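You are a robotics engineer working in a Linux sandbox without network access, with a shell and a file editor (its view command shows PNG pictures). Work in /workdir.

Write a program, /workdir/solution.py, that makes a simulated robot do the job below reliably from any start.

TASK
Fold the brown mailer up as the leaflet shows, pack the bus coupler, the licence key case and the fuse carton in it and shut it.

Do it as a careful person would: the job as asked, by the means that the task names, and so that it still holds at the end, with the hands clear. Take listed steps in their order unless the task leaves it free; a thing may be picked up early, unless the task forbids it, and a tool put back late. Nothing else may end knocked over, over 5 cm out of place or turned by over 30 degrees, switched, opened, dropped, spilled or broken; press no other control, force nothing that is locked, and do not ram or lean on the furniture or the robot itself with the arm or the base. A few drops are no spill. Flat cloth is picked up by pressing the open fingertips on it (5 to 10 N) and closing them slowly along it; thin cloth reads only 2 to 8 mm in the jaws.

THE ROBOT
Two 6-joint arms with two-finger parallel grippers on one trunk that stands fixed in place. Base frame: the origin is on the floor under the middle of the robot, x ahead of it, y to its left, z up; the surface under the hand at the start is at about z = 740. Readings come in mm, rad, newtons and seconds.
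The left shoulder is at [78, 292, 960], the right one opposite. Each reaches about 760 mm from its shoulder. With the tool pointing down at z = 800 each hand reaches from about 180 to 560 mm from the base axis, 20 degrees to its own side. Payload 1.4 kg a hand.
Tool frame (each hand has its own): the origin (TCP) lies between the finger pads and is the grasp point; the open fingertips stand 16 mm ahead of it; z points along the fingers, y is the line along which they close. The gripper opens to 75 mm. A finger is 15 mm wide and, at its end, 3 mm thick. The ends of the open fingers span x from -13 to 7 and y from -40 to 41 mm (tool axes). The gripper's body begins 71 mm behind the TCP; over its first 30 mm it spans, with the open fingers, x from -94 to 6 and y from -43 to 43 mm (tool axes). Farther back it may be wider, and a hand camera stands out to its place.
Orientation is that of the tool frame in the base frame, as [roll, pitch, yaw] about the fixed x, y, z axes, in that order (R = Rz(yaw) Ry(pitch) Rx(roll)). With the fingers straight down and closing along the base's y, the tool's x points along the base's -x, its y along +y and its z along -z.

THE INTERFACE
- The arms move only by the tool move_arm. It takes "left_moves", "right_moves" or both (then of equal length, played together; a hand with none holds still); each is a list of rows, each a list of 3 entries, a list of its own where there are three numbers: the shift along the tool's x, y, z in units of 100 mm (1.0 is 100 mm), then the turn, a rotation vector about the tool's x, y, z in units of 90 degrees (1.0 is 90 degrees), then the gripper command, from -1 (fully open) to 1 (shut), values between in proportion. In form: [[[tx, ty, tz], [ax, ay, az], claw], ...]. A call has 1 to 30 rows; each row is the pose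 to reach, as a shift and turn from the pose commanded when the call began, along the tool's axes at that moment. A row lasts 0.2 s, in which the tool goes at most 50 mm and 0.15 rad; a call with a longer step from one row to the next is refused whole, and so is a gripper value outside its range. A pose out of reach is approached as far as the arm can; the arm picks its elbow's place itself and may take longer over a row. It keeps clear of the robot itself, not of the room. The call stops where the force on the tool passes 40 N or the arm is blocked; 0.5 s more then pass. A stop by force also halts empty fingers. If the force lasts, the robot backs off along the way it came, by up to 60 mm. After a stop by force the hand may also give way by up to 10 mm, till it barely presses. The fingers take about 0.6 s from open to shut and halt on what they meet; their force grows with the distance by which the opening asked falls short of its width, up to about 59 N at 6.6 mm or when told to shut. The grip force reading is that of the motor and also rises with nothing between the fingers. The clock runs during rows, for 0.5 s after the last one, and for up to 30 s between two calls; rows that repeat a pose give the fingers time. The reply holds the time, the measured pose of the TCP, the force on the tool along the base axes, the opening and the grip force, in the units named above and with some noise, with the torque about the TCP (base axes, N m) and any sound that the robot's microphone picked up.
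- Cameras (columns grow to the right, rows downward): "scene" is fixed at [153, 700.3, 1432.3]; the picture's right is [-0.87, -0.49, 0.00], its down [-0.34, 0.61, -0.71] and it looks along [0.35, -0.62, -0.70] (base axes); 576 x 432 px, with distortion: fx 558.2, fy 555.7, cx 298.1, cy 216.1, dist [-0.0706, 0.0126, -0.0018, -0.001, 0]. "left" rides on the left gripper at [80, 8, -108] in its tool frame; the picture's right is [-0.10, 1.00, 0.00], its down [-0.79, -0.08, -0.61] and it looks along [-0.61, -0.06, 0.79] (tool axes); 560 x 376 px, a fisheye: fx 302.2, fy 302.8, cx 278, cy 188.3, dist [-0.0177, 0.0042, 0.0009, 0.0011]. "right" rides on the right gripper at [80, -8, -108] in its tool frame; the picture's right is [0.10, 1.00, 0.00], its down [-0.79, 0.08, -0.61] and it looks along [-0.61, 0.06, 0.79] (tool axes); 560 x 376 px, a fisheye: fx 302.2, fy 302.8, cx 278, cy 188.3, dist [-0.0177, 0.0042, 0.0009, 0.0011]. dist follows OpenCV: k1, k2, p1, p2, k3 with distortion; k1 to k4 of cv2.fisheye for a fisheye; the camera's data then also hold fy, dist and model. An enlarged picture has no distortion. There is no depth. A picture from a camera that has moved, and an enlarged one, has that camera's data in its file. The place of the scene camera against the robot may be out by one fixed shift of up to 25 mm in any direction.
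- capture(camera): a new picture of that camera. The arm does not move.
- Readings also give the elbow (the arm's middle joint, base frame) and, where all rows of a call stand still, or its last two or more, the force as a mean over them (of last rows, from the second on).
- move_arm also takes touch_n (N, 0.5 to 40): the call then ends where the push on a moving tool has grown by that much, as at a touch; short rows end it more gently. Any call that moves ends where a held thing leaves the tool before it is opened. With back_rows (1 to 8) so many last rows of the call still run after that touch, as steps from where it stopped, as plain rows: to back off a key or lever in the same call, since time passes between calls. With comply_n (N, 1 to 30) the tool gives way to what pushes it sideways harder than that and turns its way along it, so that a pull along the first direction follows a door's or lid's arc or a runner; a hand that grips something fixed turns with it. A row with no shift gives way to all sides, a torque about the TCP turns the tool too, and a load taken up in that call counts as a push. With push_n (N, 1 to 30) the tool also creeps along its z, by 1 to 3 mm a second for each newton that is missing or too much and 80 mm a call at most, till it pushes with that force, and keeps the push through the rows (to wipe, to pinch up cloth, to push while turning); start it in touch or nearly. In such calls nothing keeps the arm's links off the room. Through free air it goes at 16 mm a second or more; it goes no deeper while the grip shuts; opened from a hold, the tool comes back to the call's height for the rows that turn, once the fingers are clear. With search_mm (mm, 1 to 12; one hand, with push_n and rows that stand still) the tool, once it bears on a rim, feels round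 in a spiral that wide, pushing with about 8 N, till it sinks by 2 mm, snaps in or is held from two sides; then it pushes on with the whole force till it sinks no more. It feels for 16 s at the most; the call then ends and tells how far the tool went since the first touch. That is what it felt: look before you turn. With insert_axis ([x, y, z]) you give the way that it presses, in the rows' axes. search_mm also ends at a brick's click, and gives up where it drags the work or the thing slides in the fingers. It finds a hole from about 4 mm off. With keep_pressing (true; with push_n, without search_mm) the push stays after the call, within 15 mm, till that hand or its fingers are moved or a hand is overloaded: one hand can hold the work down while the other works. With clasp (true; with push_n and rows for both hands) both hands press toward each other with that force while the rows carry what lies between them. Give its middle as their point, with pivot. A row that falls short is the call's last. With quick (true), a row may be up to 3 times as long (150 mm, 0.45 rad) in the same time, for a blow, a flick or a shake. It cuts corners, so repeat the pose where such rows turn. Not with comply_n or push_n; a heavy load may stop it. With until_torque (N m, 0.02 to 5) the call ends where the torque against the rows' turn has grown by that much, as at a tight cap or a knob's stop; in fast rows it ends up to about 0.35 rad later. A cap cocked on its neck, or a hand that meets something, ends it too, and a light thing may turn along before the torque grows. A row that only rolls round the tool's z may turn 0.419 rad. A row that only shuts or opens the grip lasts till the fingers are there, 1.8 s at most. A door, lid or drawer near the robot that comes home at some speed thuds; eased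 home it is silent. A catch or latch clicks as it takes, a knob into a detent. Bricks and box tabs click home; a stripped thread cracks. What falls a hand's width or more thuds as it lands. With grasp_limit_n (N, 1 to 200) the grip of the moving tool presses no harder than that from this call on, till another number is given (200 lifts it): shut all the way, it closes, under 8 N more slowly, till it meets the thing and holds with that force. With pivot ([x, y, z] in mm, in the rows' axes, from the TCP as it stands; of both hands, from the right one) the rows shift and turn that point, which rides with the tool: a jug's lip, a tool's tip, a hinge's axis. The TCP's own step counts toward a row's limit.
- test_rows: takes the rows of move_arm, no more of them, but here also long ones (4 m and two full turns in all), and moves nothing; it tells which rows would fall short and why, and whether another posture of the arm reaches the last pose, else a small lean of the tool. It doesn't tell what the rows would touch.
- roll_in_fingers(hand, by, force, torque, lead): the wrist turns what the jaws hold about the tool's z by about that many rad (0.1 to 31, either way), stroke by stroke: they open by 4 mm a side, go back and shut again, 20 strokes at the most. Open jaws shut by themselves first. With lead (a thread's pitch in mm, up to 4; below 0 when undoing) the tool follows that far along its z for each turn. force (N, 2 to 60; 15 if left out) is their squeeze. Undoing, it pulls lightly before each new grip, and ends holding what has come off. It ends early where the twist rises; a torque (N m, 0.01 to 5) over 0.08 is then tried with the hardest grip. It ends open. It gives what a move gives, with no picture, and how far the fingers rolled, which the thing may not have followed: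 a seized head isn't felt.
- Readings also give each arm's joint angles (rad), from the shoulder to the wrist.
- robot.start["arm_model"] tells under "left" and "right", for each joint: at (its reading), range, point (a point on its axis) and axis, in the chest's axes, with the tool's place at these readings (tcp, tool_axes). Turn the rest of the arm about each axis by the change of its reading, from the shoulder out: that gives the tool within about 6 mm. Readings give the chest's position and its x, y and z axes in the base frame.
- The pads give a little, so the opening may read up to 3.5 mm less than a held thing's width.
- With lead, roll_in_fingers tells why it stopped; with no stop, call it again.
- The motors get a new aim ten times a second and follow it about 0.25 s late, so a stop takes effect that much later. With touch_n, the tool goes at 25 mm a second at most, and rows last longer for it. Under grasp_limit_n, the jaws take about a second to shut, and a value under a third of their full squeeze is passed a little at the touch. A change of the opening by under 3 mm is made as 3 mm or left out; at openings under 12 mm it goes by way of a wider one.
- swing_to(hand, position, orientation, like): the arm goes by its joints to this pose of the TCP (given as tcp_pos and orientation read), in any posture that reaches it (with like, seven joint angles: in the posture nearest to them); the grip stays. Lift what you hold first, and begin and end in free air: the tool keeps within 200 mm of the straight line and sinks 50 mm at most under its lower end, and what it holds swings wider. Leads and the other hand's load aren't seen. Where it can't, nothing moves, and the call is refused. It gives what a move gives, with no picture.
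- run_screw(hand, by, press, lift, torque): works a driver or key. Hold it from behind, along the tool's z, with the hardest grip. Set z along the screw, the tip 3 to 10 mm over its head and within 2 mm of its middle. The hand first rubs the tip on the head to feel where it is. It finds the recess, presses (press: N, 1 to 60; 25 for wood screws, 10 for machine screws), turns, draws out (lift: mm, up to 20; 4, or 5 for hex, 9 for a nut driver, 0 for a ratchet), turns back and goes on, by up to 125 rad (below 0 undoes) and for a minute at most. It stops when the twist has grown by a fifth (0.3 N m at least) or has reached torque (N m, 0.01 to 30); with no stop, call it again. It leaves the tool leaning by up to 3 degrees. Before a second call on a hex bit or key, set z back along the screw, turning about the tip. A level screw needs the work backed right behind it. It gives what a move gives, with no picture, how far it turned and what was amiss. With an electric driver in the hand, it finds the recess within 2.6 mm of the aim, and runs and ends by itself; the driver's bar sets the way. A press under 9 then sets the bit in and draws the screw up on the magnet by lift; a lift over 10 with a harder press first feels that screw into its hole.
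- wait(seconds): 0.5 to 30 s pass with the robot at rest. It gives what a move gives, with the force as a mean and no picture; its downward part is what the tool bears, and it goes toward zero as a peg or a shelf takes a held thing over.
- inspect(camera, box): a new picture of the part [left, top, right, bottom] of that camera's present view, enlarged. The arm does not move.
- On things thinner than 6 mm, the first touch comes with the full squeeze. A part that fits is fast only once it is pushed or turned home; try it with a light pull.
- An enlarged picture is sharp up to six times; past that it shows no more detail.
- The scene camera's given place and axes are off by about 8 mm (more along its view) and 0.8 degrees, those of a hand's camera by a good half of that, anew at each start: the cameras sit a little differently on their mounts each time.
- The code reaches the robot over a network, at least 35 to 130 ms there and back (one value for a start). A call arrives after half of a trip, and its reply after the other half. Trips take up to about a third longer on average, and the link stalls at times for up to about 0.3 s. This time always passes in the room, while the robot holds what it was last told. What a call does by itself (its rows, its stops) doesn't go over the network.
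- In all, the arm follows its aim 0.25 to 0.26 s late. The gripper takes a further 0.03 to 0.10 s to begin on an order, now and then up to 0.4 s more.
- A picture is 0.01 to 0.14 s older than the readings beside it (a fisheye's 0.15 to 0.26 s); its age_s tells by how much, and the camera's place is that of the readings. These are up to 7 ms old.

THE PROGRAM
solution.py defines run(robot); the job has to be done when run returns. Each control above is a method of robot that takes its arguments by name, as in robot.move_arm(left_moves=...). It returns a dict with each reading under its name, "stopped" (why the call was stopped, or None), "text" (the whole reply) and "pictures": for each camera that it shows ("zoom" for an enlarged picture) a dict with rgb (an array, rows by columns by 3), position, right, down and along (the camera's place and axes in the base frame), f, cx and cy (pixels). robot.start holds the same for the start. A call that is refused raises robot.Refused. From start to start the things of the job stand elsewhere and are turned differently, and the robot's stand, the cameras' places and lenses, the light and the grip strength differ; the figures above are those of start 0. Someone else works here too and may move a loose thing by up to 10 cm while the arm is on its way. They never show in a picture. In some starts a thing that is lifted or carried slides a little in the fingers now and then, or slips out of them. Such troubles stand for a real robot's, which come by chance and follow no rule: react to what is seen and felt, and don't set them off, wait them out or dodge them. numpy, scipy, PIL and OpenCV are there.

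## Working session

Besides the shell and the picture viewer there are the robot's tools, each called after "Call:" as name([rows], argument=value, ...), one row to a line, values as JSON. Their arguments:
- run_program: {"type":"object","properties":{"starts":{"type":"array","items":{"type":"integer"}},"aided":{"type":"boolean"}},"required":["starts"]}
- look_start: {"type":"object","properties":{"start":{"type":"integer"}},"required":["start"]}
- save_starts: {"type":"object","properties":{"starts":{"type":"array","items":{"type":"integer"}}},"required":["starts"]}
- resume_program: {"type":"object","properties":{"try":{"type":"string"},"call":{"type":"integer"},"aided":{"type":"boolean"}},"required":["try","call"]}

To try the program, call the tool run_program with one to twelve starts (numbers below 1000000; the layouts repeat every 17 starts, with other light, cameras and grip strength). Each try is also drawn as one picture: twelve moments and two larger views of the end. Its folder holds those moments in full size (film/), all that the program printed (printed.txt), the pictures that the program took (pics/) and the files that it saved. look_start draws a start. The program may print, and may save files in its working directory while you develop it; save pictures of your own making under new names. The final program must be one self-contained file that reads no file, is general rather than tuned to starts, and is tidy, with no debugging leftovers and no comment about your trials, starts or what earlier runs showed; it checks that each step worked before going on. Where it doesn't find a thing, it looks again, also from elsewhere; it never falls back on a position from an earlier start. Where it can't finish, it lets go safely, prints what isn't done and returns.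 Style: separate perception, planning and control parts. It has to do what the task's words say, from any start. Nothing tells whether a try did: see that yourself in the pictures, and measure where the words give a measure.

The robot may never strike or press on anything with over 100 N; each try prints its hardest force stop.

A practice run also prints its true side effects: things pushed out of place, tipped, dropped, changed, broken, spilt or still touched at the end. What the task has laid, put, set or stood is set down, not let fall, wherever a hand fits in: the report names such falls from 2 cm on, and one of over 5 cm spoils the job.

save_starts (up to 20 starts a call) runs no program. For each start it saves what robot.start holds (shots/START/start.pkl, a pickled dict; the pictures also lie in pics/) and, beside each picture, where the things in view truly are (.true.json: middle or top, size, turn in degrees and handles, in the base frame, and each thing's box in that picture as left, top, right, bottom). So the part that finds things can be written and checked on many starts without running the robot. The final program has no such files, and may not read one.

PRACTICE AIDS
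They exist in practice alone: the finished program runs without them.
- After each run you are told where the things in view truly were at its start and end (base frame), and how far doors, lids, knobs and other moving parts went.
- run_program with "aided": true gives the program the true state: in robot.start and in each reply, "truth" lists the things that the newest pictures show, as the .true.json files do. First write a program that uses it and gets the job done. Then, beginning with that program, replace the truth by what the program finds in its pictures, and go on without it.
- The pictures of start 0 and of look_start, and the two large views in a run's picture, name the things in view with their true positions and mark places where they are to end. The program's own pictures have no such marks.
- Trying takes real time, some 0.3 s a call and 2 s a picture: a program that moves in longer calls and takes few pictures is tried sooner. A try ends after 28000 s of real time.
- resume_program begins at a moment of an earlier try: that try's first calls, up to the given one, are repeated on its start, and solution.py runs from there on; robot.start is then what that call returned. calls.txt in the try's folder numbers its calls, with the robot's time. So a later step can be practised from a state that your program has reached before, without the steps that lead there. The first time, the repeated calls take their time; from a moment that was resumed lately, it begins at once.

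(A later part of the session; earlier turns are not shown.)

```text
truly, parts that move: brown mailer left wall top turns from 90 (shut) to 0 (open) degrees: -0 at the start, -0 to 0.1 on the way, 0.1 at the end; brown mailer left inner wall turns from 90 (shut) to 0 (open) degrees: -0 at the start, -0 to -0 on the way, -0 at the end; brown mailer left outer wall turns from 90 (shut) to 0 (open) degrees: -0 at the start, -0 to -0 on the way, 0 at the end; brown mailer left front ear turns from 90 (shut) to 0 (open) degrees: -0 at the start, -0 to 0.1 on the way, 0.1 at the end; brown mailer right front ear turns from 90 (shut) to 0 (open) degrees: -0 at the start, -0 to 0.1 on the way, 0.1 at the end; brown mailer left back ear turns from 90 (shut) to 0 (open) degrees: 0 at the start, 0 to 0.1 on the way, 0.1 at the end; brown mailer front wall turns from 90 (shut) to 0 (open) degrees: 0 at the start, 0 to 0 on the way, -0 at the end; brown mailer right outer wall turns from 90 (shut) to 0 (open) degrees: -0 at the start, -0 to 0.1 on the way, 0 at the end

start 37: the program ran to its end; ended at 257 s after 125 calls; force stops 0; side effects: none; picture: runs/083_start37/film.png
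truly, at the start (base frame, mm): brown mailer middle [353.0, 79.0, 741.0], turned -114.0 degrees; bus coupler middle [523.0, -154.0, 748.0], turned 22.0 degrees; brown mailer inside top [357.0, 78.0, 743.0], turned -114.0 degrees; licence key case middle [311.0, -207.0, 748.0], turned -157.0 degrees; fuse carton middle [613.0, 320.0, 748.0], turned -33.0 degrees; brown mailer left front ear middle [319.0, 213.0, 741.0], turned to -0.0 degrees (shut 90.0, open 0.0); brown mailer left outer wall middle [404.0, 193.0, 741.0], turned to -0.0 degrees (shut 90.0, open 0.0); brown mailer left wall top middle [420.0, 228.0, 741.0], turned to -0.0 degrees (shut 90.0, open 0.0); brown mailer left inner wall middle [435.0, 263.0, 741.0], turned to -0.0 degrees (shut 90.0, open 0.0); brown mailer front wall middle [274.0, 115.0, 741.0], turned to 0.0 degrees (shut 90.0, open 0.0); brown mailer right inner wall middle [271.0, -104.0, 741.0], turned to -0.0 degrees (shut 90.0, open 0.0); brown mailer right wall top middle [286.0, -69.0, 741.0], turned to -0.0 degrees (shut 90.0, open 0.0); brown mailer left back ear middle [475.0, 143.0, 741.0], turned to 0.0 degrees (shut 90.0, open 0.0); brown mailer right outer wall middle [302.0, -34.0, 741.0], turned to -0.0 degrees (shut 90.0, open 0.0); brown mailer right back ear middle [387.0, -54.0, 741.0], turned to 0.0 degrees (shut 90.0, open 0.0); brown mailer back wall middle [433.0, 44.0, 741.0], turned to -0.0 degrees (shut 90.0, open 0.0)
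truly, at the end (base frame, mm): brown mailer middle [377.0, 4.0, 742.0], turned -1.0 degrees; bus coupler middle [518.0, -300.0, 748.0], turned 22.0 degrees; brown mailer inside top [377.0, 8.0, 743.0], turned -1.0 degrees; licence key case middle [290.0, -284.0, 748.0], turned -157.0 degrees; fuse carton middle [613.0, 320.0, 748.0], turned -33.0 degrees; brown mailer tuck flap middle [380.0, 258.0, 742.0], turned to 0.0 degrees (shut 90.0, open 0.0); brown mailer left lid wing middle [276.0, 177.0, 742.0], turned to 0.2 degrees (shut 90.0, open 0.0); brown mailer lid middle [379.0, 176.0, 742.0], turned to 0.0 degrees (shut 90.0, open 0.0); earplugs middle [302.0, -560.0, 762.0], turned -90.0 degrees; brown mailer left back ear middle [270.0, 91.0, 742.0], turned to 0.1 degrees (shut 90.0, open 0.0); brown mailer left front ear middle [268.0, -80.0, 742.0], turned to 0.1 degrees (shut 90.0, open 0.0); brown mailer back wall middle [378.0, 91.0, 742.0], turned to -0.0 degrees (shut 90.0, open 0.0); folded blue t-shirt middle [495.0, -512.0, 771.0], turned -89.0 degrees; brown mailer right lid wing middle [482.0, 174.0, 742.0], turned to 0.3 degrees (shut 90.0, open 0.0); brown mailer front wall middle [376.0, -83.0, 742.0], turned to -0.0 degrees (shut 90.0, open 0.0); folded blue t-shirt middle [498.0, -508.0, 750.0], turned -91.0 degrees
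truly, parts that move: brown mailer left front ear turns from 90 (shut) to 0 (open) degrees: -0 at the start, -0 to 0.1 on the way, 0.1 at the end; brown mailer left outer wall turns from 90 (shut) to 0 (open) degrees: -0 at the start, -0 to -0 on the way, 0 at the end; brown mailer left wall top turns from 90 (shut) to 0 (open) degrees: -0 at the start, -0 to 0.1 on the way, 0.1 at the end; brown mailer left inner wall turns from 90 (shut) to 0 (open) degrees: -0 at the start, -0 to -0 on the way, -0 at the end; brown mailer front wall turns from 90 (shut) to 0 (open) degrees: 0 at the start, 0 to 0 on the way, -0 at the end; brown mailer right inner wall turns from 90 (shut) to 0 (open) degrees: -0 at the start, -0 to -0 on the way, -0 at the end; brown mailer right wall top turns from 90 (shut) to 0 (open) degrees: -0 at the start, -0 to 0.1 on the way, 0.1 at the end; brown mailer left back ear turns from 90 (shut) to 0 (open) degrees: 0 at the start, 0 to 0.1 on the way, 0.1 at the end

start 38: the program ran to its end; ended at 213 s after 103 calls; force stops 0; side effects: none; picture: runs/083_start38/film.png
truly, at the start (base frame, mm): brown mailer middle [416.0, 20.0, 741.0], turned -101.0 degrees; bus coupler middle [386.0, -275.0, 748.0], turned 7.0 degrees; brown mailer inside top [420.0, 19.0, 743.0], turned -101.0 degrees; licence key case middle [608.0, -228.0, 748.0], turned -155.0 degrees; fuse carton middle [596.0, 397.0, 748.0], turned 22.0 degrees; brown mailer left front ear middle [353.0, 142.0, 741.0], turned to -0.0 degrees (shut 90.0, open 0.0); brown mailer front wall middle [331.0, 36.0, 741.0], turned to 0.0 degrees (shut 90.0, open 0.0); brown mailer left outer wall middle [440.0, 141.0, 741.0], turned to -0.0 degrees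 (shut 90.0, open 0.0); brown mailer left wall top middle [447.0, 180.0, 741.0], turned to -0.0 degrees (shut 90.0, open 0.0); earplugs middle [352.0, -510.0, 762.0], turned -90.0 degrees; brown mailer left inner wall middle [454.0, 217.0, 741.0], turned to -0.0 degrees (shut 90.0, open 0.0); brown mailer right front ear middle [311.0, -70.0, 741.0], turned to -0.0 degrees (shut 90.0, open 0.0); brown mailer left back ear middle [520.0, 109.0, 741.0], turned to 0.0 degrees (shut 90.0, open 0.0); brown mailer back wall middle [502.0, 3.0, 741.0], turned to -0.0 degrees (shut 90.0, open 0.0); brown mailer right outer wall middle [392.0, -102.0, 741.0], turned to -0.0 degrees (shut 90.0, open 0.0); brown mailer right wall top middle [385.0, -140.0, 741.0], turned to -0.0 degrees (shut 90.0, open 0.0)
truly, at the end (base frame, mm): brown mailer middle [387.0, 10.0, 742.0], turned -1.0 degrees; bus coupler middle [372.0, -319.0, 748.0], turned 7.0 degrees; brown mailer inside top [387.0, 14.0, 743.0], turned -1.0 degrees; licence key case middle [608.0, -228.0, 748.0], turned -155.0 degrees; fuse carton middle [596.0, 397.0, 748.0], turned 22.0 degrees; brown mailer tuck flap middle [390.0, 264.0, 742.0], turned to 0.0 degrees (shut 90.0, open 0.0); brown mailer left lid wing middle [286.0, 183.0, 742.0], turned to 0.1 degrees (shut 90.0, open 0.0); earplugs middle [352.0, -510.0, 762.0], turned -90.0 degrees; brown mailer lid middle [389.0, 182.0, 742.0], turned to 0.0 degrees (shut 90.0, open 0.0); brown mailer left back ear middle [280.0, 97.0, 742.0], turned to 0.2 degrees (shut 90.0, open 0.0); brown mailer left front ear middle [278.0, -74.0, 742.0], turned to 0.1 degrees (shut 90.0, open 0.0); brown mailer back wall middle [388.0, 97.0, 742.0], turned to -0.0 degrees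 (shut 90.0, open 0.0); brown mailer right lid wing middle [492.0, 180.0, 742.0], turned to 0.2 degrees (shut 90.0, open 0.0); brown mailer front wall middle [386.0, -77.0, 742.0], turned to -0.0 degrees (shut 90.0, open 0.0); folded blue t-shirt middle [546.0, -462.0, 771.0], turned -89.0 degrees; folded blue t-shirt middle [548.0, -458.0, 750.0], turned -91.0 degrees
truly, parts that move: brown mailer left front ear turns from 90 (shut) to 0 (open) degrees: -0 at the start, -0 to 0.1 on the way, 0.1 at the end; brown mailer front wall turns from 90 (shut) to 0 (open) degrees: 0 at the start, 0 to 0.1 on the way, -0 at the end; brown mailer left outer wall turns from 90 (shut) to 0 (open) degrees: -0 at the start, -0.1 to -0 on the way, -0.1 at the end; brown mailer left wall top turns from 90 (shut) to 0 (open) degrees: -0 at the start, -0 to 0.2 on the way, 0.1 at the end; brown mailer left inner wall turns from 90 (shut) to 0 (open) degrees: -0 at the start, -0 to -0 on the way, -0 at the end; brown mailer right front ear turns from 90 (shut) to 0 (open) degrees: -0 at the start, -0 to 0.1 on the way, 0 at the end; brown mailer left back ear turns from 90 (shut) to 0 (open) degrees: 0 at the start, 0 to 0.2 on the way, 0.2 at the end; brown mailer back wall turns from 90 (shut) to 0 (open) degrees: -0 at the start, -0 to -0 on the way, -0 at the end

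start 39: the program ran to its end; ended at 256 s after 125 calls; force stops 0; side effects: none; picture: runs/083_start39/film.png
truly, at the start (base frame, mm): brown mailer middle [418.0, 129.0, 741.0], turned -155.0 degrees; bus coupler middle [353.0, -191.0, 748.0], turned 147.0 degrees; brown mailer inside top [420.0, 126.0, 743.0], turned -155.0 degrees; licence key case middle [563.0, -192.0, 748.0], turned 76.0 degrees; fuse carton middle [636.0, 337.0, 748.0], turned -41.0 degrees; brown mailer right inner wall middle [237.0, 43.0, 741.0], turned to -0.0 degrees (shut 90.0, open 0.0); brown mailer right back ear middle [358.0, 6.0, 741.0], turned to 0.0 degrees (shut 90.0, open 0.0); brown mailer right wall top middle [271.0, 60.0, 741.0], turned to -0.0 degrees (shut 90.0, open 0.0); brown mailer right lid wing middle [399.0, -70.0, 741.0], turned to 0.0 degrees (shut 90.0, open 0.0); brown mailer right outer wall middle [306.0, 76.0, 741.0], turned to -0.0 degrees (shut 90.0, open 0.0); brown mailer right front ear middle [284.0, 160.0, 741.0], turned to -0.0 degrees (shut 90.0, open 0.0); brown mailer back wall middle [456.0, 51.0, 741.0], turned to -0.0 degrees (shut 90.0, open 0.0); brown mailer front wall middle [381.0, 208.0, 741.0], turned to 0.0 degrees (shut 90.0, open 0.0); brown mailer lid middle [492.0, -26.0, 741.0], turned to -0.0 degrees (shut 90.0, open 0.0); brown mailer tuck flap middle [527.0, -100.0, 741.0], turned to -0.0 degrees (shut 90.0, open 0.0); brown mailer left front ear middle [479.0, 253.0, 741.0], turned to -0.0 degrees (shut 90.0, open 0.0)
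truly, at the end (base frame, mm): brown mailer middle [379.0, 11.0, 742.0], turned -1.0 degrees; bus coupler middle [290.0, -274.0, 748.0], turned 147.0 degrees; brown mailer inside top [379.0, 15.0, 743.0], turned -1.0 degrees; licence key case middle [606.0, -228.0, 748.0], turned 76.0 degrees; fuse carton middle [636.0, 337.0, 748.0], turned -41.0 degrees; earplugs middle [302.0, -460.0, 762.0], turned -90.0 degrees; brown mailer tuck flap middle [382.0, 265.0, 742.0], turned to 0.0 degrees (shut 90.0, open 0.0); brown mailer left lid wing middle [278.0, 184.0, 742.0], turned to 0.1 degrees (shut 90.0, open 0.0); brown mailer lid middle [381.0, 183.0, 742.0], turned to 0.0 degrees (shut 90.0, open 0.0); folded blue t-shirt middle [495.0, -412.0, 771.0], turned -89.0 degrees; brown mailer left back ear middle [272.0, 98.0, 742.0], turned to 0.2 degrees (shut 90.0, open 0.0); folded blue t-shirt middle [498.0, -408.0, 750.0], turned -91.0 degrees; brown mailer left front ear middle [270.0, -73.0, 742.0], turned to 0.1 degrees (shut 90.0, open 0.0); brown mailer back wall middle [380.0, 98.0, 742.0], turned to -0.0 degrees (shut 90.0, open 0.0); brown mailer right lid wing middle [484.0, 181.0, 742.0], turned to 0.3 degrees (shut 90.0, open 0.0); brown mailer front wall middle [377.0, -76.0, 742.0], turned to -0.0 degrees (shut 90.0, open 0.0)
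truly, parts that move: brown mailer right inner wall turns from 90 (shut) to 0 (open) degrees: -0 at the start, -0 to -0 on the way, -0 at the end; brown mailer right back ear turns from 90 (shut) to 0 (open) degrees: 0 at the start, 0 to 0.3 on the way, 0.3 at the end; brown mailer right wall top turns from 90 (shut) to 0 (open) degrees: -0 at the start, -0 to 0.1 on the way, 0 at the end; brown mailer right lid wing turns from 90 (shut) to 0 (open) degrees: 0 at the start, 0 to 0.3 on the way, 0.3 at the end; brown mailer right outer wall turns from 90 (shut) to 0 (open) degrees: -0 at the start, -0 to -0 on the way, 0 at the end; brown mailer right front ear turns from 90 (shut) to 0 (open) degrees: -0 at the start, -0 to 0.1 on the way, 0 at the end; brown mailer back wall turns from 90 (shut) to 0 (open) degrees: -0 at the start, -0 to -0 on the way, -0 at the end; brown mailer front wall turns from 90 (shut) to 0 (open) degrees: 0 at the start, 0 to 0.1 on the way, -0 at the end

start 40: the program ran to its end; ended at 278 s after 138 calls; force stops 0; side effects: none; picture: runs/083_start40/film.png
truly, at the start (base frame, mm): brown mailer middle [346.0, 41.0, 741.0], turned -66.0 degrees; bus coupler middle [350.0, -237.0, 748.0], turned -165.0 degrees; brown mailer inside top [350.0, 43.0, 743.0], turned -66.0 degrees; licence key case middle [571.0, -109.0, 748.0], turned 35.0 degrees; fuse carton middle [446.0, 302.0, 748.0], turned 32.0 degrees; brown mailer right front ear middle [312.0, -92.0, 741.0], turned to -0.0 degrees (shut 90.0, open 0.0); brown mailer left outer wall middle [295.0, 154.0, 741.0], turned to -0.0 degrees (shut 90.0, open 0.0); brown mailer left front ear middle [224.0, 104.0, 741.0], turned to -0.0 degrees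 (shut 90.0, open 0.0); brown mailer left wall top middle [279.0, 190.0, 741.0], turned to -0.0 degrees (shut 90.0, open 0.0); brown mailer left back ear middle [380.0, 174.0, 741.0], turned to 0.0 degrees (shut 90.0, open 0.0); brown mailer right outer wall middle [397.0, -72.0, 741.0], turned to -0.0 degrees (shut 90.0, open 0.0); brown mailer right wall top middle [413.0, -107.0, 741.0], turned to -0.0 degrees (shut 90.0, open 0.0); brown mailer front wall middle [267.0, 5.0, 741.0], turned to 0.0 degrees (shut 90.0, open 0.0); brown mailer right inner wall middle [428.0, -142.0, 741.0], turned to -0.0 degrees (shut 90.0, open 0.0); brown mailer left inner wall middle [264.0, 224.0, 741.0], turned to -0.0 degrees (shut 90.0, open 0.0); brown mailer back wall middle [425.0, 77.0, 741.0], turned to -0.0 degrees (shut 90.0, open 0.0)
truly, at the end (base frame, mm): brown mailer middle [412.0, 13.0, 742.0], turned -1.0 degrees; bus coupler middle [296.0, -287.0, 748.0], turned -165.0 degrees; brown mailer inside top [412.0, 17.0, 743.0], turned -1.0 degrees; licence key case middle [593.0, -249.0, 748.0], turned 34.0 degrees; fuse carton middle [621.0, 358.0, 748.0], turned 31.0 degrees; earplugs middle [252.0, -510.0, 762.0], turned -90.0 degrees; brown mailer left lid wing middle [311.0, 186.0, 742.0], turned to 0.1 degrees (shut 90.0, open 0.0); brown mailer tuck flap middle [415.0, 267.0, 742.0], turned to 0.0 degrees (shut 90.0, open 0.0); folded blue t-shirt middle [445.0, -462.0, 771.0], turned -89.0 degrees; brown mailer lid middle [414.0, 186.0, 742.0], turned to 0.0 degrees (shut 90.0, open 0.0); folded blue t-shirt middle [448.0, -458.0, 750.0], turned -91.0 degrees; brown mailer left back ear middle [305.0, 100.0, 742.0], turned to 0.1 degrees (shut 90.0,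 open 0.0); brown mailer left front ear middle [303.0, -71.0, 742.0], turned to 0.1 degrees (shut 90.0, open 0.0); brown mailer back wall middle [413.0, 100.0, 742.0], turned to -0.0 degrees (shut 90.0, open 0.0); brown mailer front wall middle [411.0, -73.0, 742.0], turned to -0.0 degrees (shut 90.0, open 0.0); brown mailer right lid wing middle [517.0, 184.0, 742.0], turned to 0.1 degrees (shut 90.0, open 0.0)
truly, parts that move: brown mailer right front ear turns from 90 (shut) to 0 (open) degrees: -0 at the start, -0 to 0.1 on the way, 0.1 at the end; brown mailer left outer wall turns from 90 (shut) to 0 (open) degrees: -0 at the start, -0 to -0 on the way, 0 at the end; brown mailer left front ear turns from 90 (shut) to 0 (open) degrees: -0 at the start, -0 to 0.1 on the way, 0.1 at the end; brown mailer left wall top turns from 90 (shut) to 0 (open) degrees: -0 at the start, -0 to 0.1 on the way, 0.1 at the end; brown mailer left back ear turns from 90 (shut) to 0 (open) degrees: 0 at the start, 0 to 0.1 on the way, 0.1 at the end; brown mailer right outer wall turns from 90 (shut) to 0 (open) degrees: -0 at the start, -0 to -0 on the way, 0 at the end; brown mailer right wall top turns from 90 (shut) to 0 (open) degrees: -0 at the start, -0 to -0 on the way, 0 at the end; brown mailer front wall turns from 90 (shut) to 0 (open) degrees: 0 at the start, -0.1 to 0 on the way, -0 at the end

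start 43: the program ran to its end; ended at 237 s after 113 calls; force stops 0; side effects: none; picture: runs/083_start43/film.png
truly, at the start (base frame, mm): brown mailer middle [403.0, 153.0, 741.0], turned -62.0 degrees; bus coupler middle [359.0, -181.0, 748.0], turned -37.0 degrees; brown mailer inside top [407.0, 155.0, 743.0], turned -62.0 degrees; licence key case middle [547.0, -155.0, 748.0], turned -163.0 degrees; fuse carton middle [697.0, 395.0, 748.0], turned 154.0 degrees; brown mailer right front ear middle [379.0, 17.0, 741.0], turned to -0.0 degrees (shut 90.0, open 0.0); brown mailer front wall middle [327.0, 112.0, 741.0], turned to 0.0 degrees (shut 90.0, open 0.0); brown mailer left outer wall middle [345.0, 262.0, 741.0], turned to -0.0 degrees (shut 90.0, open 0.0); brown mailer left front ear middle [277.0, 207.0, 741.0], turned to -0.0 degrees (shut 90.0, open 0.0); brown mailer left wall top middle [327.0, 296.0, 741.0], turned to -0.0 degrees (shut 90.0, open 0.0); brown mailer right outer wall middle [462.0, 43.0, 741.0], turned to -0.0 degrees (shut 90.0, open 0.0); brown mailer right wall top middle [480.0, 9.0, 741.0], turned to -0.0 degrees (shut 90.0, open 0.0); brown mailer left inner wall middle [309.0, 330.0, 741.0], turned to -0.0 degrees (shut 90.0, open 0.0); brown mailer right inner wall middle [498.0, -24.0, 741.0], turned to -0.0 degrees (shut 90.0, open 0.0); brown mailer left back ear middle [428.0, 288.0, 741.0], turned to 0.0 degrees (shut 90.0, open 0.0); brown mailer back wall middle [480.0, 194.0, 741.0], turned to -0.0 degrees (shut 90.0, open 0.0)
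truly, at the end (base frame, mm): brown mailer middle [384.0, 7.0, 742.0], turned -3.0 degrees; bus coupler middle [292.0, -264.0, 748.0], turned -38.0 degrees; brown mailer inside top [384.0, 11.0, 743.0], turned -3.0 degrees; licence key case middle [625.0, -221.0, 748.0], turned -164.0 degrees; fuse carton middle [697.0, 395.0, 748.0], turned 154.0 degrees; earplugs middle [302.0, -460.0, 762.0], turned -90.0 degrees; brown mailer tuck flap middle [396.0, 261.0, 742.0], turned to 0.0 degrees (shut 90.0, open 0.0); brown mailer left lid wing middle [289.0, 184.0, 742.0], turned to 0.1 degrees (shut 90.0, open 0.0); brown mailer lid middle [392.0, 180.0, 742.0], turned to 0.0 degrees (shut 90.0, open 0.0); folded blue t-shirt middle [495.0, -412.0, 771.0], turned -89.0 degrees; brown mailer left back ear middle [281.0, 98.0, 742.0], turned to 0.5 degrees (shut 90.0, open 0.0); folded blue t-shirt middle [498.0, -408.0, 750.0], turned -91.0 degrees; brown mailer left front ear middle [272.0, -73.0, 742.0], turned to 0.1 degrees (shut 90.0, open 0.0); brown mailer back wall middle [388.0, 94.0, 742.0], turned to -0.0 degrees (shut 90.0, open 0.0); brown mailer right lid wing middle [495.0, 174.0, 742.0], turned to 0.1 degrees (shut 90.0, open 0.0); brown mailer front wall middle [380.0, -79.0, 742.0], turned to -0.0 degrees (shut 90.0, open 0.0)
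truly, parts that move: brown mailer right front ear turns from 90 (shut) to 0 (open) degrees: -0 at the start, -0 to 0.1 on the way, 0 at the end; brown mailer front wall turns from 90 (shut) to 0 (open) degrees: 0 at the start, -0.1 to 0.1 on the way, -0 at the end; brown mailer left outer wall turns from 90 (shut) to 0 (open) degrees: -0 at the start, -0 to -0 on the way, 0 at the end; brown mailer left front ear turns from 90 (shut) to 0 (open) degrees: -0 at the start, -0 to 0.1 on the way, 0.1 at the end; brown mailer left wall top turns from 90 (shut) to 0 (open) degrees: -0 at the start, -0 to -0 on the way, 0 at the end; brown mailer right outer wall turns from 90 (shut) to 0 (open) degrees: -0 at the start, -0 to 0.1 on the way, 0 at the end; brown mailer right wall top turns from 90 (shut) to 0 (open) degrees: -0 at the start, -0.1 to -0 on the way, -0 at the end; brown mailer left inner wall turns from 90 (shut) to 0 (open) degrees: -0 at the start, -0 to -0 on the way, -0 at the end

start 44: the program ran to its end; ended at 221 s after 111 calls; force stops 0; side effects: none; picture: runs/083_start44/film.png
truly, at the start (base frame, mm): brown mailer middle [407.0, 117.0, 741.0], turned -96.0 degrees; bus coupler middle [555.0, -187.0, 748.0], turned 165.0 degrees; brown mailer inside top [411.0, 117.0, 743.0], turned -96.0 degrees; licence key case middle [351.0, -192.0, 748.0], turned -108.0 degrees; fuse carton middle [566.0, 302.0, 748.0], turned -129.0 degrees; brown mailer front wall middle [321.0, 126.0, 741.0], turned to 0.0 degrees (shut 90.0, open 0.0); brown mailer left front ear middle [333.0, 233.0, 741.0], turned to -0.0 degrees (shut 90.0, open 0.0); brown mailer right front ear middle [312.0, 18.0, 741.0], turned to -0.0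 degrees (shut 90.0, open 0.0); brown mailer right inner wall middle [388.0, -83.0, 741.0], turned to -0.0 degrees (shut 90.0, open 0.0); brown mailer right wall top middle [391.0, -45.0, 741.0], turned to -0.0 degrees (shut 90.0, open 0.0); brown mailer left outer wall middle [419.0, 241.0, 741.0], turned to -0.0 degrees (shut 90.0, open 0.0); brown mailer right outer wall middle [395.0, -6.0, 741.0], turned to -0.0 degrees (shut 90.0, open 0.0); brown mailer left wall top middle [423.0, 279.0, 741.0], turned to -0.0 degrees (shut 90.0, open 0.0); brown mailer back wall middle [494.0, 109.0, 741.0], turned to -0.0 degrees (shut 90.0, open 0.0); brown mailer left inner wall middle [427.0, 317.0, 741.0], turned to -0.0 degrees (shut 90.0, open 0.0); brown mailer left back ear middle [503.0, 216.0, 741.0], turned to 0.0 degrees (shut 90.0, open 0.0)
truly, at the end (base frame, mm): brown mailer middle [388.0, 15.0, 742.0], turned -7.0 degrees; bus coupler middle [612.0, -235.0, 748.0], turned 164.0 degrees; brown mailer inside top [388.0, 19.0, 743.0], turned -7.0 degrees; licence key case middle [295.0, -260.0, 748.0], turned -107.0 degrees; fuse carton middle [596.0, 372.0, 748.0], turned -129.0 degrees; earplugs middle [302.0, -460.0, 762.0], turned -90.0 degrees; brown mailer left lid wing middle [305.0, 197.0, 742.0], turned to 0.1 degrees (shut 90.0, open 0.0); brown mailer tuck flap middle [417.0, 268.0, 742.0], turned to 0.0 degrees (shut 90.0, open 0.0); brown mailer lid middle [408.0, 186.0, 742.0], turned to 0.0 degrees (shut 90.0, open 0.0); folded blue t-shirt middle [496.0, -412.0, 771.0], turned -89.0 degrees; brown mailer left back ear middle [291.0, 112.0, 742.0], turned to 0.2 degrees (shut 90.0, open 0.0); folded blue t-shirt middle [498.0, -408.0, 750.0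], turned -91.0 degrees; brown mailer back wall middle [398.0, 102.0, 741.0], turned to -0.0 degrees (shut 90.0, open 0.0); brown mailer left front ear middle [271.0, -57.0, 742.0], turned to 0.1 degrees (shut 90.0, open 0.0); brown mailer front wall middle [378.0, -71.0, 742.0], turned to -0.0 degrees (shut 90.0, open 0.0); brown mailer right lid wing middle [510.0, 174.0, 742.0], turned to 0.2 degrees (shut 90.0, open 0.0)
truly, parts that move: brown mailer front wall turns from 90 (shut) to 0 (open) degrees: 0 at the start, 0 to 0.1 on the way, -0 at the end; brown mailer left front ear turns from 90 (shut) to 0 (open) degrees: -0 at the start, -0 to 0.1 on the way, 0.1 at the end; brown mailer right front ear turns from 90 (shut) to 0 (open) degrees: -0 at the start, -0 to 0.1 on the way, 0.1 at the end; brown mailer right inner wall turns from 90 (shut) to 0 (open) degrees: -0 at the start, -0 to -0 on the way, -0 at the end; brown mailer right wall top turns from 90 (shut) to 0 (open) degrees: -0 at the start, -0 to 0.1 on the way, 0.1 at the end; brown mailer left outer wall turns from 90 (shut) to 0 (open) degrees: -0 at the start, -0 to -0 on the way, 0 at the end; brown mailer right outer wall turns from 90 (shut) to 0 (open) degrees: -0 at the start, -0 to 0.1 on the way, -0 at the end; brown mailer left wall top turns from 90 (shut) to 0 (open) degrees: -0 at the start, -0 to -0 on the way, 0 at the end

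start 31: the program ran to its end; ended at 944 s after 428 calls; force stops 0; side effects: none; picture: runs/083_start31/film.png
truly, at the start (base frame, mm): brown mailer middle [437.0, -77.0, 741.0], turned -55.0 degrees; bus coupler middle [336.0, -365.0, 748.0], turned 114.0 degrees; brown mailer inside top [440.0, -74.0, 743.0], turned -55.0 degrees; licence key case middle [458.0, -339.0, 748.0], turned -165.0 degrees; fuse carton middle [471.0, 195.0, 748.0], turned -151.0 degrees; brown mailer left inner wall middle [321.0, 87.0, 741.0], turned to -0.0 degrees (shut 90.0, open 0.0); brown mailer left wall top middle [343.0, 56.0, 741.0], turned to -0.0 degrees (shut 90.0, open 0.0); brown mailer left front ear middle [305.0, -38.0, 741.0], turned to -0.0 degrees (shut 90.0, open 0.0); brown mailer left outer wall middle [366.0, 25.0, 741.0], turned to -0.0 degrees (shut 90.0, open 0.0); brown mailer right front ear middle [429.0, -214.0, 741.0], turned to -0.0 degrees (shut 90.0, open 0.0); brown mailer front wall middle [366.0, -127.0, 741.0], turned to 0.0 degrees (shut 90.0, open 0.0); brown mailer left back ear middle [445.0, 61.0, 741.0], turned to 0.0 degrees (shut 90.0, open 0.0); brown mailer right outer wall middle [508.0, -178.0, 741.0], turned to -0.0 degrees (shut 90.0, open 0.0); brown mailer back wall middle [508.0, -27.0, 741.0], turned to -0.0 degrees (shut 90.0, open 0.0); brown mailer right wall top middle [531.0, -210.0, 741.0], turned to -0.0 degrees (shut 90.0, open 0.0); brown mailer left lid wing middle [518.0, 106.0, 741.0], turned to 0.0 degrees (shut 90.0, open 0.0)
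truly, at the end (base frame, mm): brown mailer middle [397.0, 7.0, 741.0], turned -87.0 degrees; licence key case middle [401.0, 4.0, 767.0], turned -85.0 degrees; fuse carton middle [402.0, 23.0, 783.0], turned 94.0 degrees; brown mailer left wall top middle [392.0, 92.0, 813.0], turned to 84.8 degrees (shut 90.0, open 0.0); brown mailer right wall top middle [402.0, -78.0, 813.0], turned to 88.1 degrees (shut 90.0, open 0.0); brown mailer left outer wall middle [392.0, 95.0, 777.0], turned to 89.6 degrees (shut 90.0, open 0.0); brown mailer left inner wall middle [392.0, 88.0, 779.0], turned to 94.6 degrees (shut 90.0, open 0.0); brown mailer left lid wing middle [395.0, 84.0, 784.0], turned to 90.4 degrees (shut 90.0, open 0.0); brown mailer right outer wall middle [402.0, -82.0, 777.0], turned to 89.6 degrees (shut 90.0, open 0.0); brown mailer right inner wall middle [401.0, -74.0, 778.0], turned to 91.3 degrees (shut 90.0, open 0.0); brown mailer right lid wing middle [403.0, -69.0, 784.0], turned to 91.1 degrees (shut 90.0, open 0.0); earplugs middle [302.0, -610.0, 762.0], turned -90.0 degrees; brown mailer lid middle [397.0, 7.0, 810.0], turned to 91.6 degrees (shut 90.0, open 0.0); folded blue t-shirt middle [495.0, -562.0, 771.0], turned -89.0 degrees; brown mailer front wall middle [345.0, 4.0, 777.0], turned to 89.3 degrees (shut 90.0, open 0.0); brown mailer tuck flap middle [348.0, 4.0, 776.0], turned to 88.1 degrees (shut 90.0, open 0.0)
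truly, parts that move: brown mailer left inner wall turns from 90 (shut) to 0 (open) degrees: -0 at the start, -0 to 111.4 on the way, 94.6 at the end; brown mailer left wall top turns from 90 (shut) to 0 (open) degrees: -0 at the start, -0 to 88.8 on the way, 84.8 at the end; brown mailer left front ear turns from 90 (shut) to 0 (open) degrees: -0 at the start, -13.5 to 151.2 on the way, 89.5 at the end; brown mailer left outer wall turns from 90 (shut) to 0 (open) degrees: -0 at the start, -0 to 90.3 on the way, 89.6 at the end; brown mailer right front ear turns from 90 (shut) to 0 (open) degrees: -0 at the start, -13.5 to 148.5 on the way, 89.5 at the end; brown mailer front wall turns from 90 (shut) to 0 (open) degrees: 0 at the start, 0 to 141.6 on the way, 89.3 at the end; brown mailer left back ear turns from 90 (shut) to 0 (open) degrees: 0 at the start, -21.9 to 149.6 on the way, 89.5 at the end; brown mailer right outer wall turns from 90 (shut) to 0 (open) degrees: -0 at the start, -0 to 90.3 on the way, 89.6 at the end

start 49: the program ran to its end; ended at 201 s after 103 calls; force stops 0; side effects: none; picture: runs/083_start49/film.png
truly, at the start (base frame, mm): brown mailer middle [450.0, -10.0, 741.0], turned -78.0 degrees; bus coupler middle [613.0, -157.0, 748.0], turned 20.0 degrees; brown mailer inside top [454.0, -10.0, 743.0], turned -78.0 degrees; licence key case middle [655.0, -273.0, 748.0], turned -55.0 degrees; fuse carton middle [491.0, 379.0, 748.0], turned 33.0 degrees; earplugs middle [402.0, -510.0, 762.0], turned -90.0 degrees; brown mailer left front ear middle [344.0, 77.0, 741.0], turned to -0.0 degrees (shut 90.0, open 0.0); brown mailer front wall middle [366.0, -29.0, 741.0], turned to 0.0 degrees (shut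 90.0, open 0.0); brown mailer left wall top middle [416.0, 149.0, 741.0], turned to -0.0 degrees (shut 90.0, open 0.0); brown mailer left outer wall middle [424.0, 111.0, 741.0], turned to -0.0 degrees (shut 90.0, open 0.0); brown mailer left inner wall middle [407.0, 186.0, 741.0], turned to -0.0 degrees (shut 90.0, open 0.0); folded blue t-shirt middle [596.0, -462.0, 771.0], turned -89.0 degrees; folded blue t-shirt middle [598.0, -458.0, 750.0], turned -91.0 degrees; brown mailer left back ear middle [511.0, 113.0, 741.0], turned to 0.0 degrees (shut 90.0, open 0.0); brown mailer right front ear middle [390.0, -134.0, 741.0], turned to -0.0 degrees (shut 90.0, open 0.0); brown mailer back wall middle [536.0, 8.0, 741.0], turned to -0.0 degrees (shut 90.0, open 0.0)
truly, at the end (base frame, mm): brown mailer middle [416.0, 9.0, 742.0], turned -3.0 degrees; bus coupler middle [687.0, -188.0, 748.0], turned 18.0 degrees; brown mailer inside top [416.0, 13.0, 743.0], turned -3.0 degrees; licence key case middle [655.0, -273.0, 748.0], turned -55.0 degrees; fuse carton middle [491.0, 379.0, 748.0], turned 33.0 degrees; brown mailer left lid wing middle [321.0, 185.0, 742.0], turned to 0.1 degrees (shut 90.0, open 0.0); brown mailer tuck flap middle [428.0, 263.0, 742.0], turned to -0.0 degrees (shut 90.0, open 0.0); earplugs middle [402.0, -510.0, 762.0], turned -90.0 degrees; brown mailer lid middle [424.0, 181.0, 742.0], turned to 0.0 degrees (shut 90.0, open 0.0); brown mailer left back ear middle [313.0, 99.0, 742.0], turned to 0.2 degrees (shut 90.0, open 0.0); brown mailer left front ear middle [305.0, -71.0, 742.0], turned to 0.0 degrees (shut 90.0, open 0.0); brown mailer back wall middle [420.0, 96.0, 742.0], turned to -0.0 degrees (shut 90.0, open 0.0); brown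 mailer front wall middle [412.0, -78.0, 742.0], turned to -0.0 degrees (shut 90.0, open 0.0); brown mailer right lid wing middle [527.0, 176.0, 742.0], turned to 0.1 degrees (shut 90.0, open 0.0); brown mailer left wall top middle [254.0, 17.0, 741.0], turned to 0.1 degrees (shut 90.0, open 0.0); brown mailer left inner wall middle [216.0, 18.0, 741.0], turned to -0.0 degrees (shut 90.0, open 0.0)
truly, parts that move: brown mailer left front ear turns from 90 (shut) to 0 (open) degrees: -0 at the start, -0 to 0.1 on the way, 0 at the end; brown mailer front wall turns from 90 (shut) to 0 (open) degrees: 0 at the start, 0 to 0 on the way, -0 at the end; brown mailer left wall top turns from 90 (shut) to 0 (open) degrees: -0 at the start, -0 to 0.1 on the way, 0.1 at the end; brown mailer left outer wall turns from 90 (shut) to 0 (open) degrees: -0 at the start, -0.5 to 0.1 on the way, -0.4 at the end; brown mailer left inner wall turns from 90 (shut) to 0 (open) degrees: -0 at the start, -0 to -0 on the way, -0 at the end; brown mailer left back ear turns from 90 (shut) to 0 (open) degrees: 0 at the start, 0 to 0.2 on the way, 0.2 at the end; brown mailer right front ear turns from 90 (shut) to 0 (open) degrees: -0 at the start, -0 to 0.1 on the way, 0.1 at the end; brown mailer back wall turns from 90 (shut) to 0 (open) degrees: -0 at the start, -0 to -0 on the way, -0 at the end

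start 50: the program ran to its end; ended at 260 s after 127 calls; force stops 0; side effects: none; picture: runs/083_start50/film.png
truly, at the start (base frame, mm): brown mailer middle [294.0, -49.0, 741.0], turned -112.0 degrees; bus coupler middle [287.0, -300.0, 748.0], turned 95.0 degrees; brown mailer inside top [297.0, -50.0, 743.0], turned -112.0 degrees; licence key case middle [456.0, -303.0, 748.0], turned 50.0 degrees; fuse carton middle [599.0, 262.0, 748.0], turned -145.0 degrees; brown mailer left outer wall middle [341.0, 66.0, 741.0], turned to -0.0 degrees (shut 90.0, open 0.0); brown mailer left wall top middle [356.0, 102.0, 741.0], turned to -0.0 degrees (shut 90.0, open 0.0); brown mailer left front ear middle [256.0, 84.0, 741.0], turned to -0.0 degrees (shut 90.0, open 0.0); brown mailer left inner wall middle [370.0, 137.0, 741.0], turned to -0.0 degrees (shut 90.0, open 0.0); brown mailer left back ear middle [414.0, 18.0, 741.0], turned to 0.0 degrees (shut 90.0, open 0.0); brown mailer front wall middle [214.0, -15.0, 741.0], turned to 0.0 degrees (shut 90.0, open 0.0); brown mailer right back ear middle [332.0, -181.0, 741.0], turned to 0.0 degrees (shut 90.0, open 0.0); brown mailer right wall top middle [231.0, -199.0, 741.0], turned to -0.0 degrees (shut 90.0, open 0.0); brown mailer right lid wing middle [413.0, -209.0, 741.0], turned to 0.0 degrees (shut 90.0, open 0.0); brown mailer back wall middle [374.0, -82.0, 741.0], turned to -0.0 degrees (shut 90.0, open 0.0); brown mailer right outer wall middle [246.0, -163.0, 741.0], turned to -0.0 degrees (shut 90.0, open 0.0)
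truly, at the end (base frame, mm): brown mailer middle [381.0, 12.0, 742.0], turned -1.0 degrees; bus coupler middle [306.0, -351.0, 748.0], turned 95.0 degrees; brown mailer inside top [382.0, 16.0, 743.0], turned -1.0 degrees; licence key case middle [456.0, -303.0, 748.0], turned 50.0 degrees; fuse carton middle [599.0, 262.0, 748.0], turned -145.0 degrees; brown mailer tuck flap middle [387.0, 266.0, 742.0], turned to 0.0 degrees (shut 90.0, open 0.0); brown mailer left lid wing middle [282.0, 186.0, 742.0], turned to 0.1 degrees (shut 90.0, open 0.0); brown mailer lid middle [385.0, 184.0, 742.0], turned to 0.0 degrees (shut 90.0, open 0.0); earplugs middle [252.0, -560.0, 762.0], turned -90.0 degrees; folded blue t-shirt middle [445.0, -512.0, 771.0], turned -89.0 degrees; brown mailer left back ear middle [276.0, 100.0, 742.0], turned to 0.4 degrees (shut 90.0, open 0.0); folded blue t-shirt middle [448.0, -508.0, 750.0], turned -91.0 degrees; brown mailer left front ear middle [272.0, -71.0, 742.0], turned to 0.1 degrees (shut 90.0, open 0.0); brown mailer back wall middle [383.0, 99.0, 742.0], turned to -0.0 degrees (shut 90.0, open 0.0); brown mailer right lid wing middle [488.0, 181.0, 742.0], turned to 0.1 degrees (shut 90.0, open 0.0); brown mailer front wall middle [380.0, -75.0, 742.0], turned to -0.0 degrees (shut 90.0, open 0.0)
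truly, parts that move: brown mailer left outer wall turns from 90 (shut) to 0 (open) degrees: -0 at the start, -0 to 0.1 on the way, 0 at the end; brown mailer left wall top turns from 90 (shut) to 0 (open) degrees: -0 at the start, -0 to 0.1 on the way, 0.1 at the end; brown mailer left front ear turns from 90 (shut) to 0 (open) degrees: -0 at the start, -0 to 0.1 on the way, 0.1 at the end; brown mailer left inner wall turns from 90 (shut) to 0 (open) degrees: -0 at the start, -0 to -0 on the way, -0 at the end; brown mailer left back ear turns from 90 (shut) to 0 (open) degrees: 0 at the start, 0 to 0.4 on the way, 0.4 at the end; brown mailer front wall turns from 90 (shut) to 0 (open) degrees: 0 at the start, 0 to 0.1 on the way, -0 at the end; brown mailer right back ear turns from 90 (shut) to 0 (open) degrees: 0 at the start, 0 to 0.1 on the way, 0.1 at the end; brown mailer right wall top turns from 90 (shut) to 0 (open) degrees: -0 at the start, -0 to 0.1 on the way, 0.1 at the end
```

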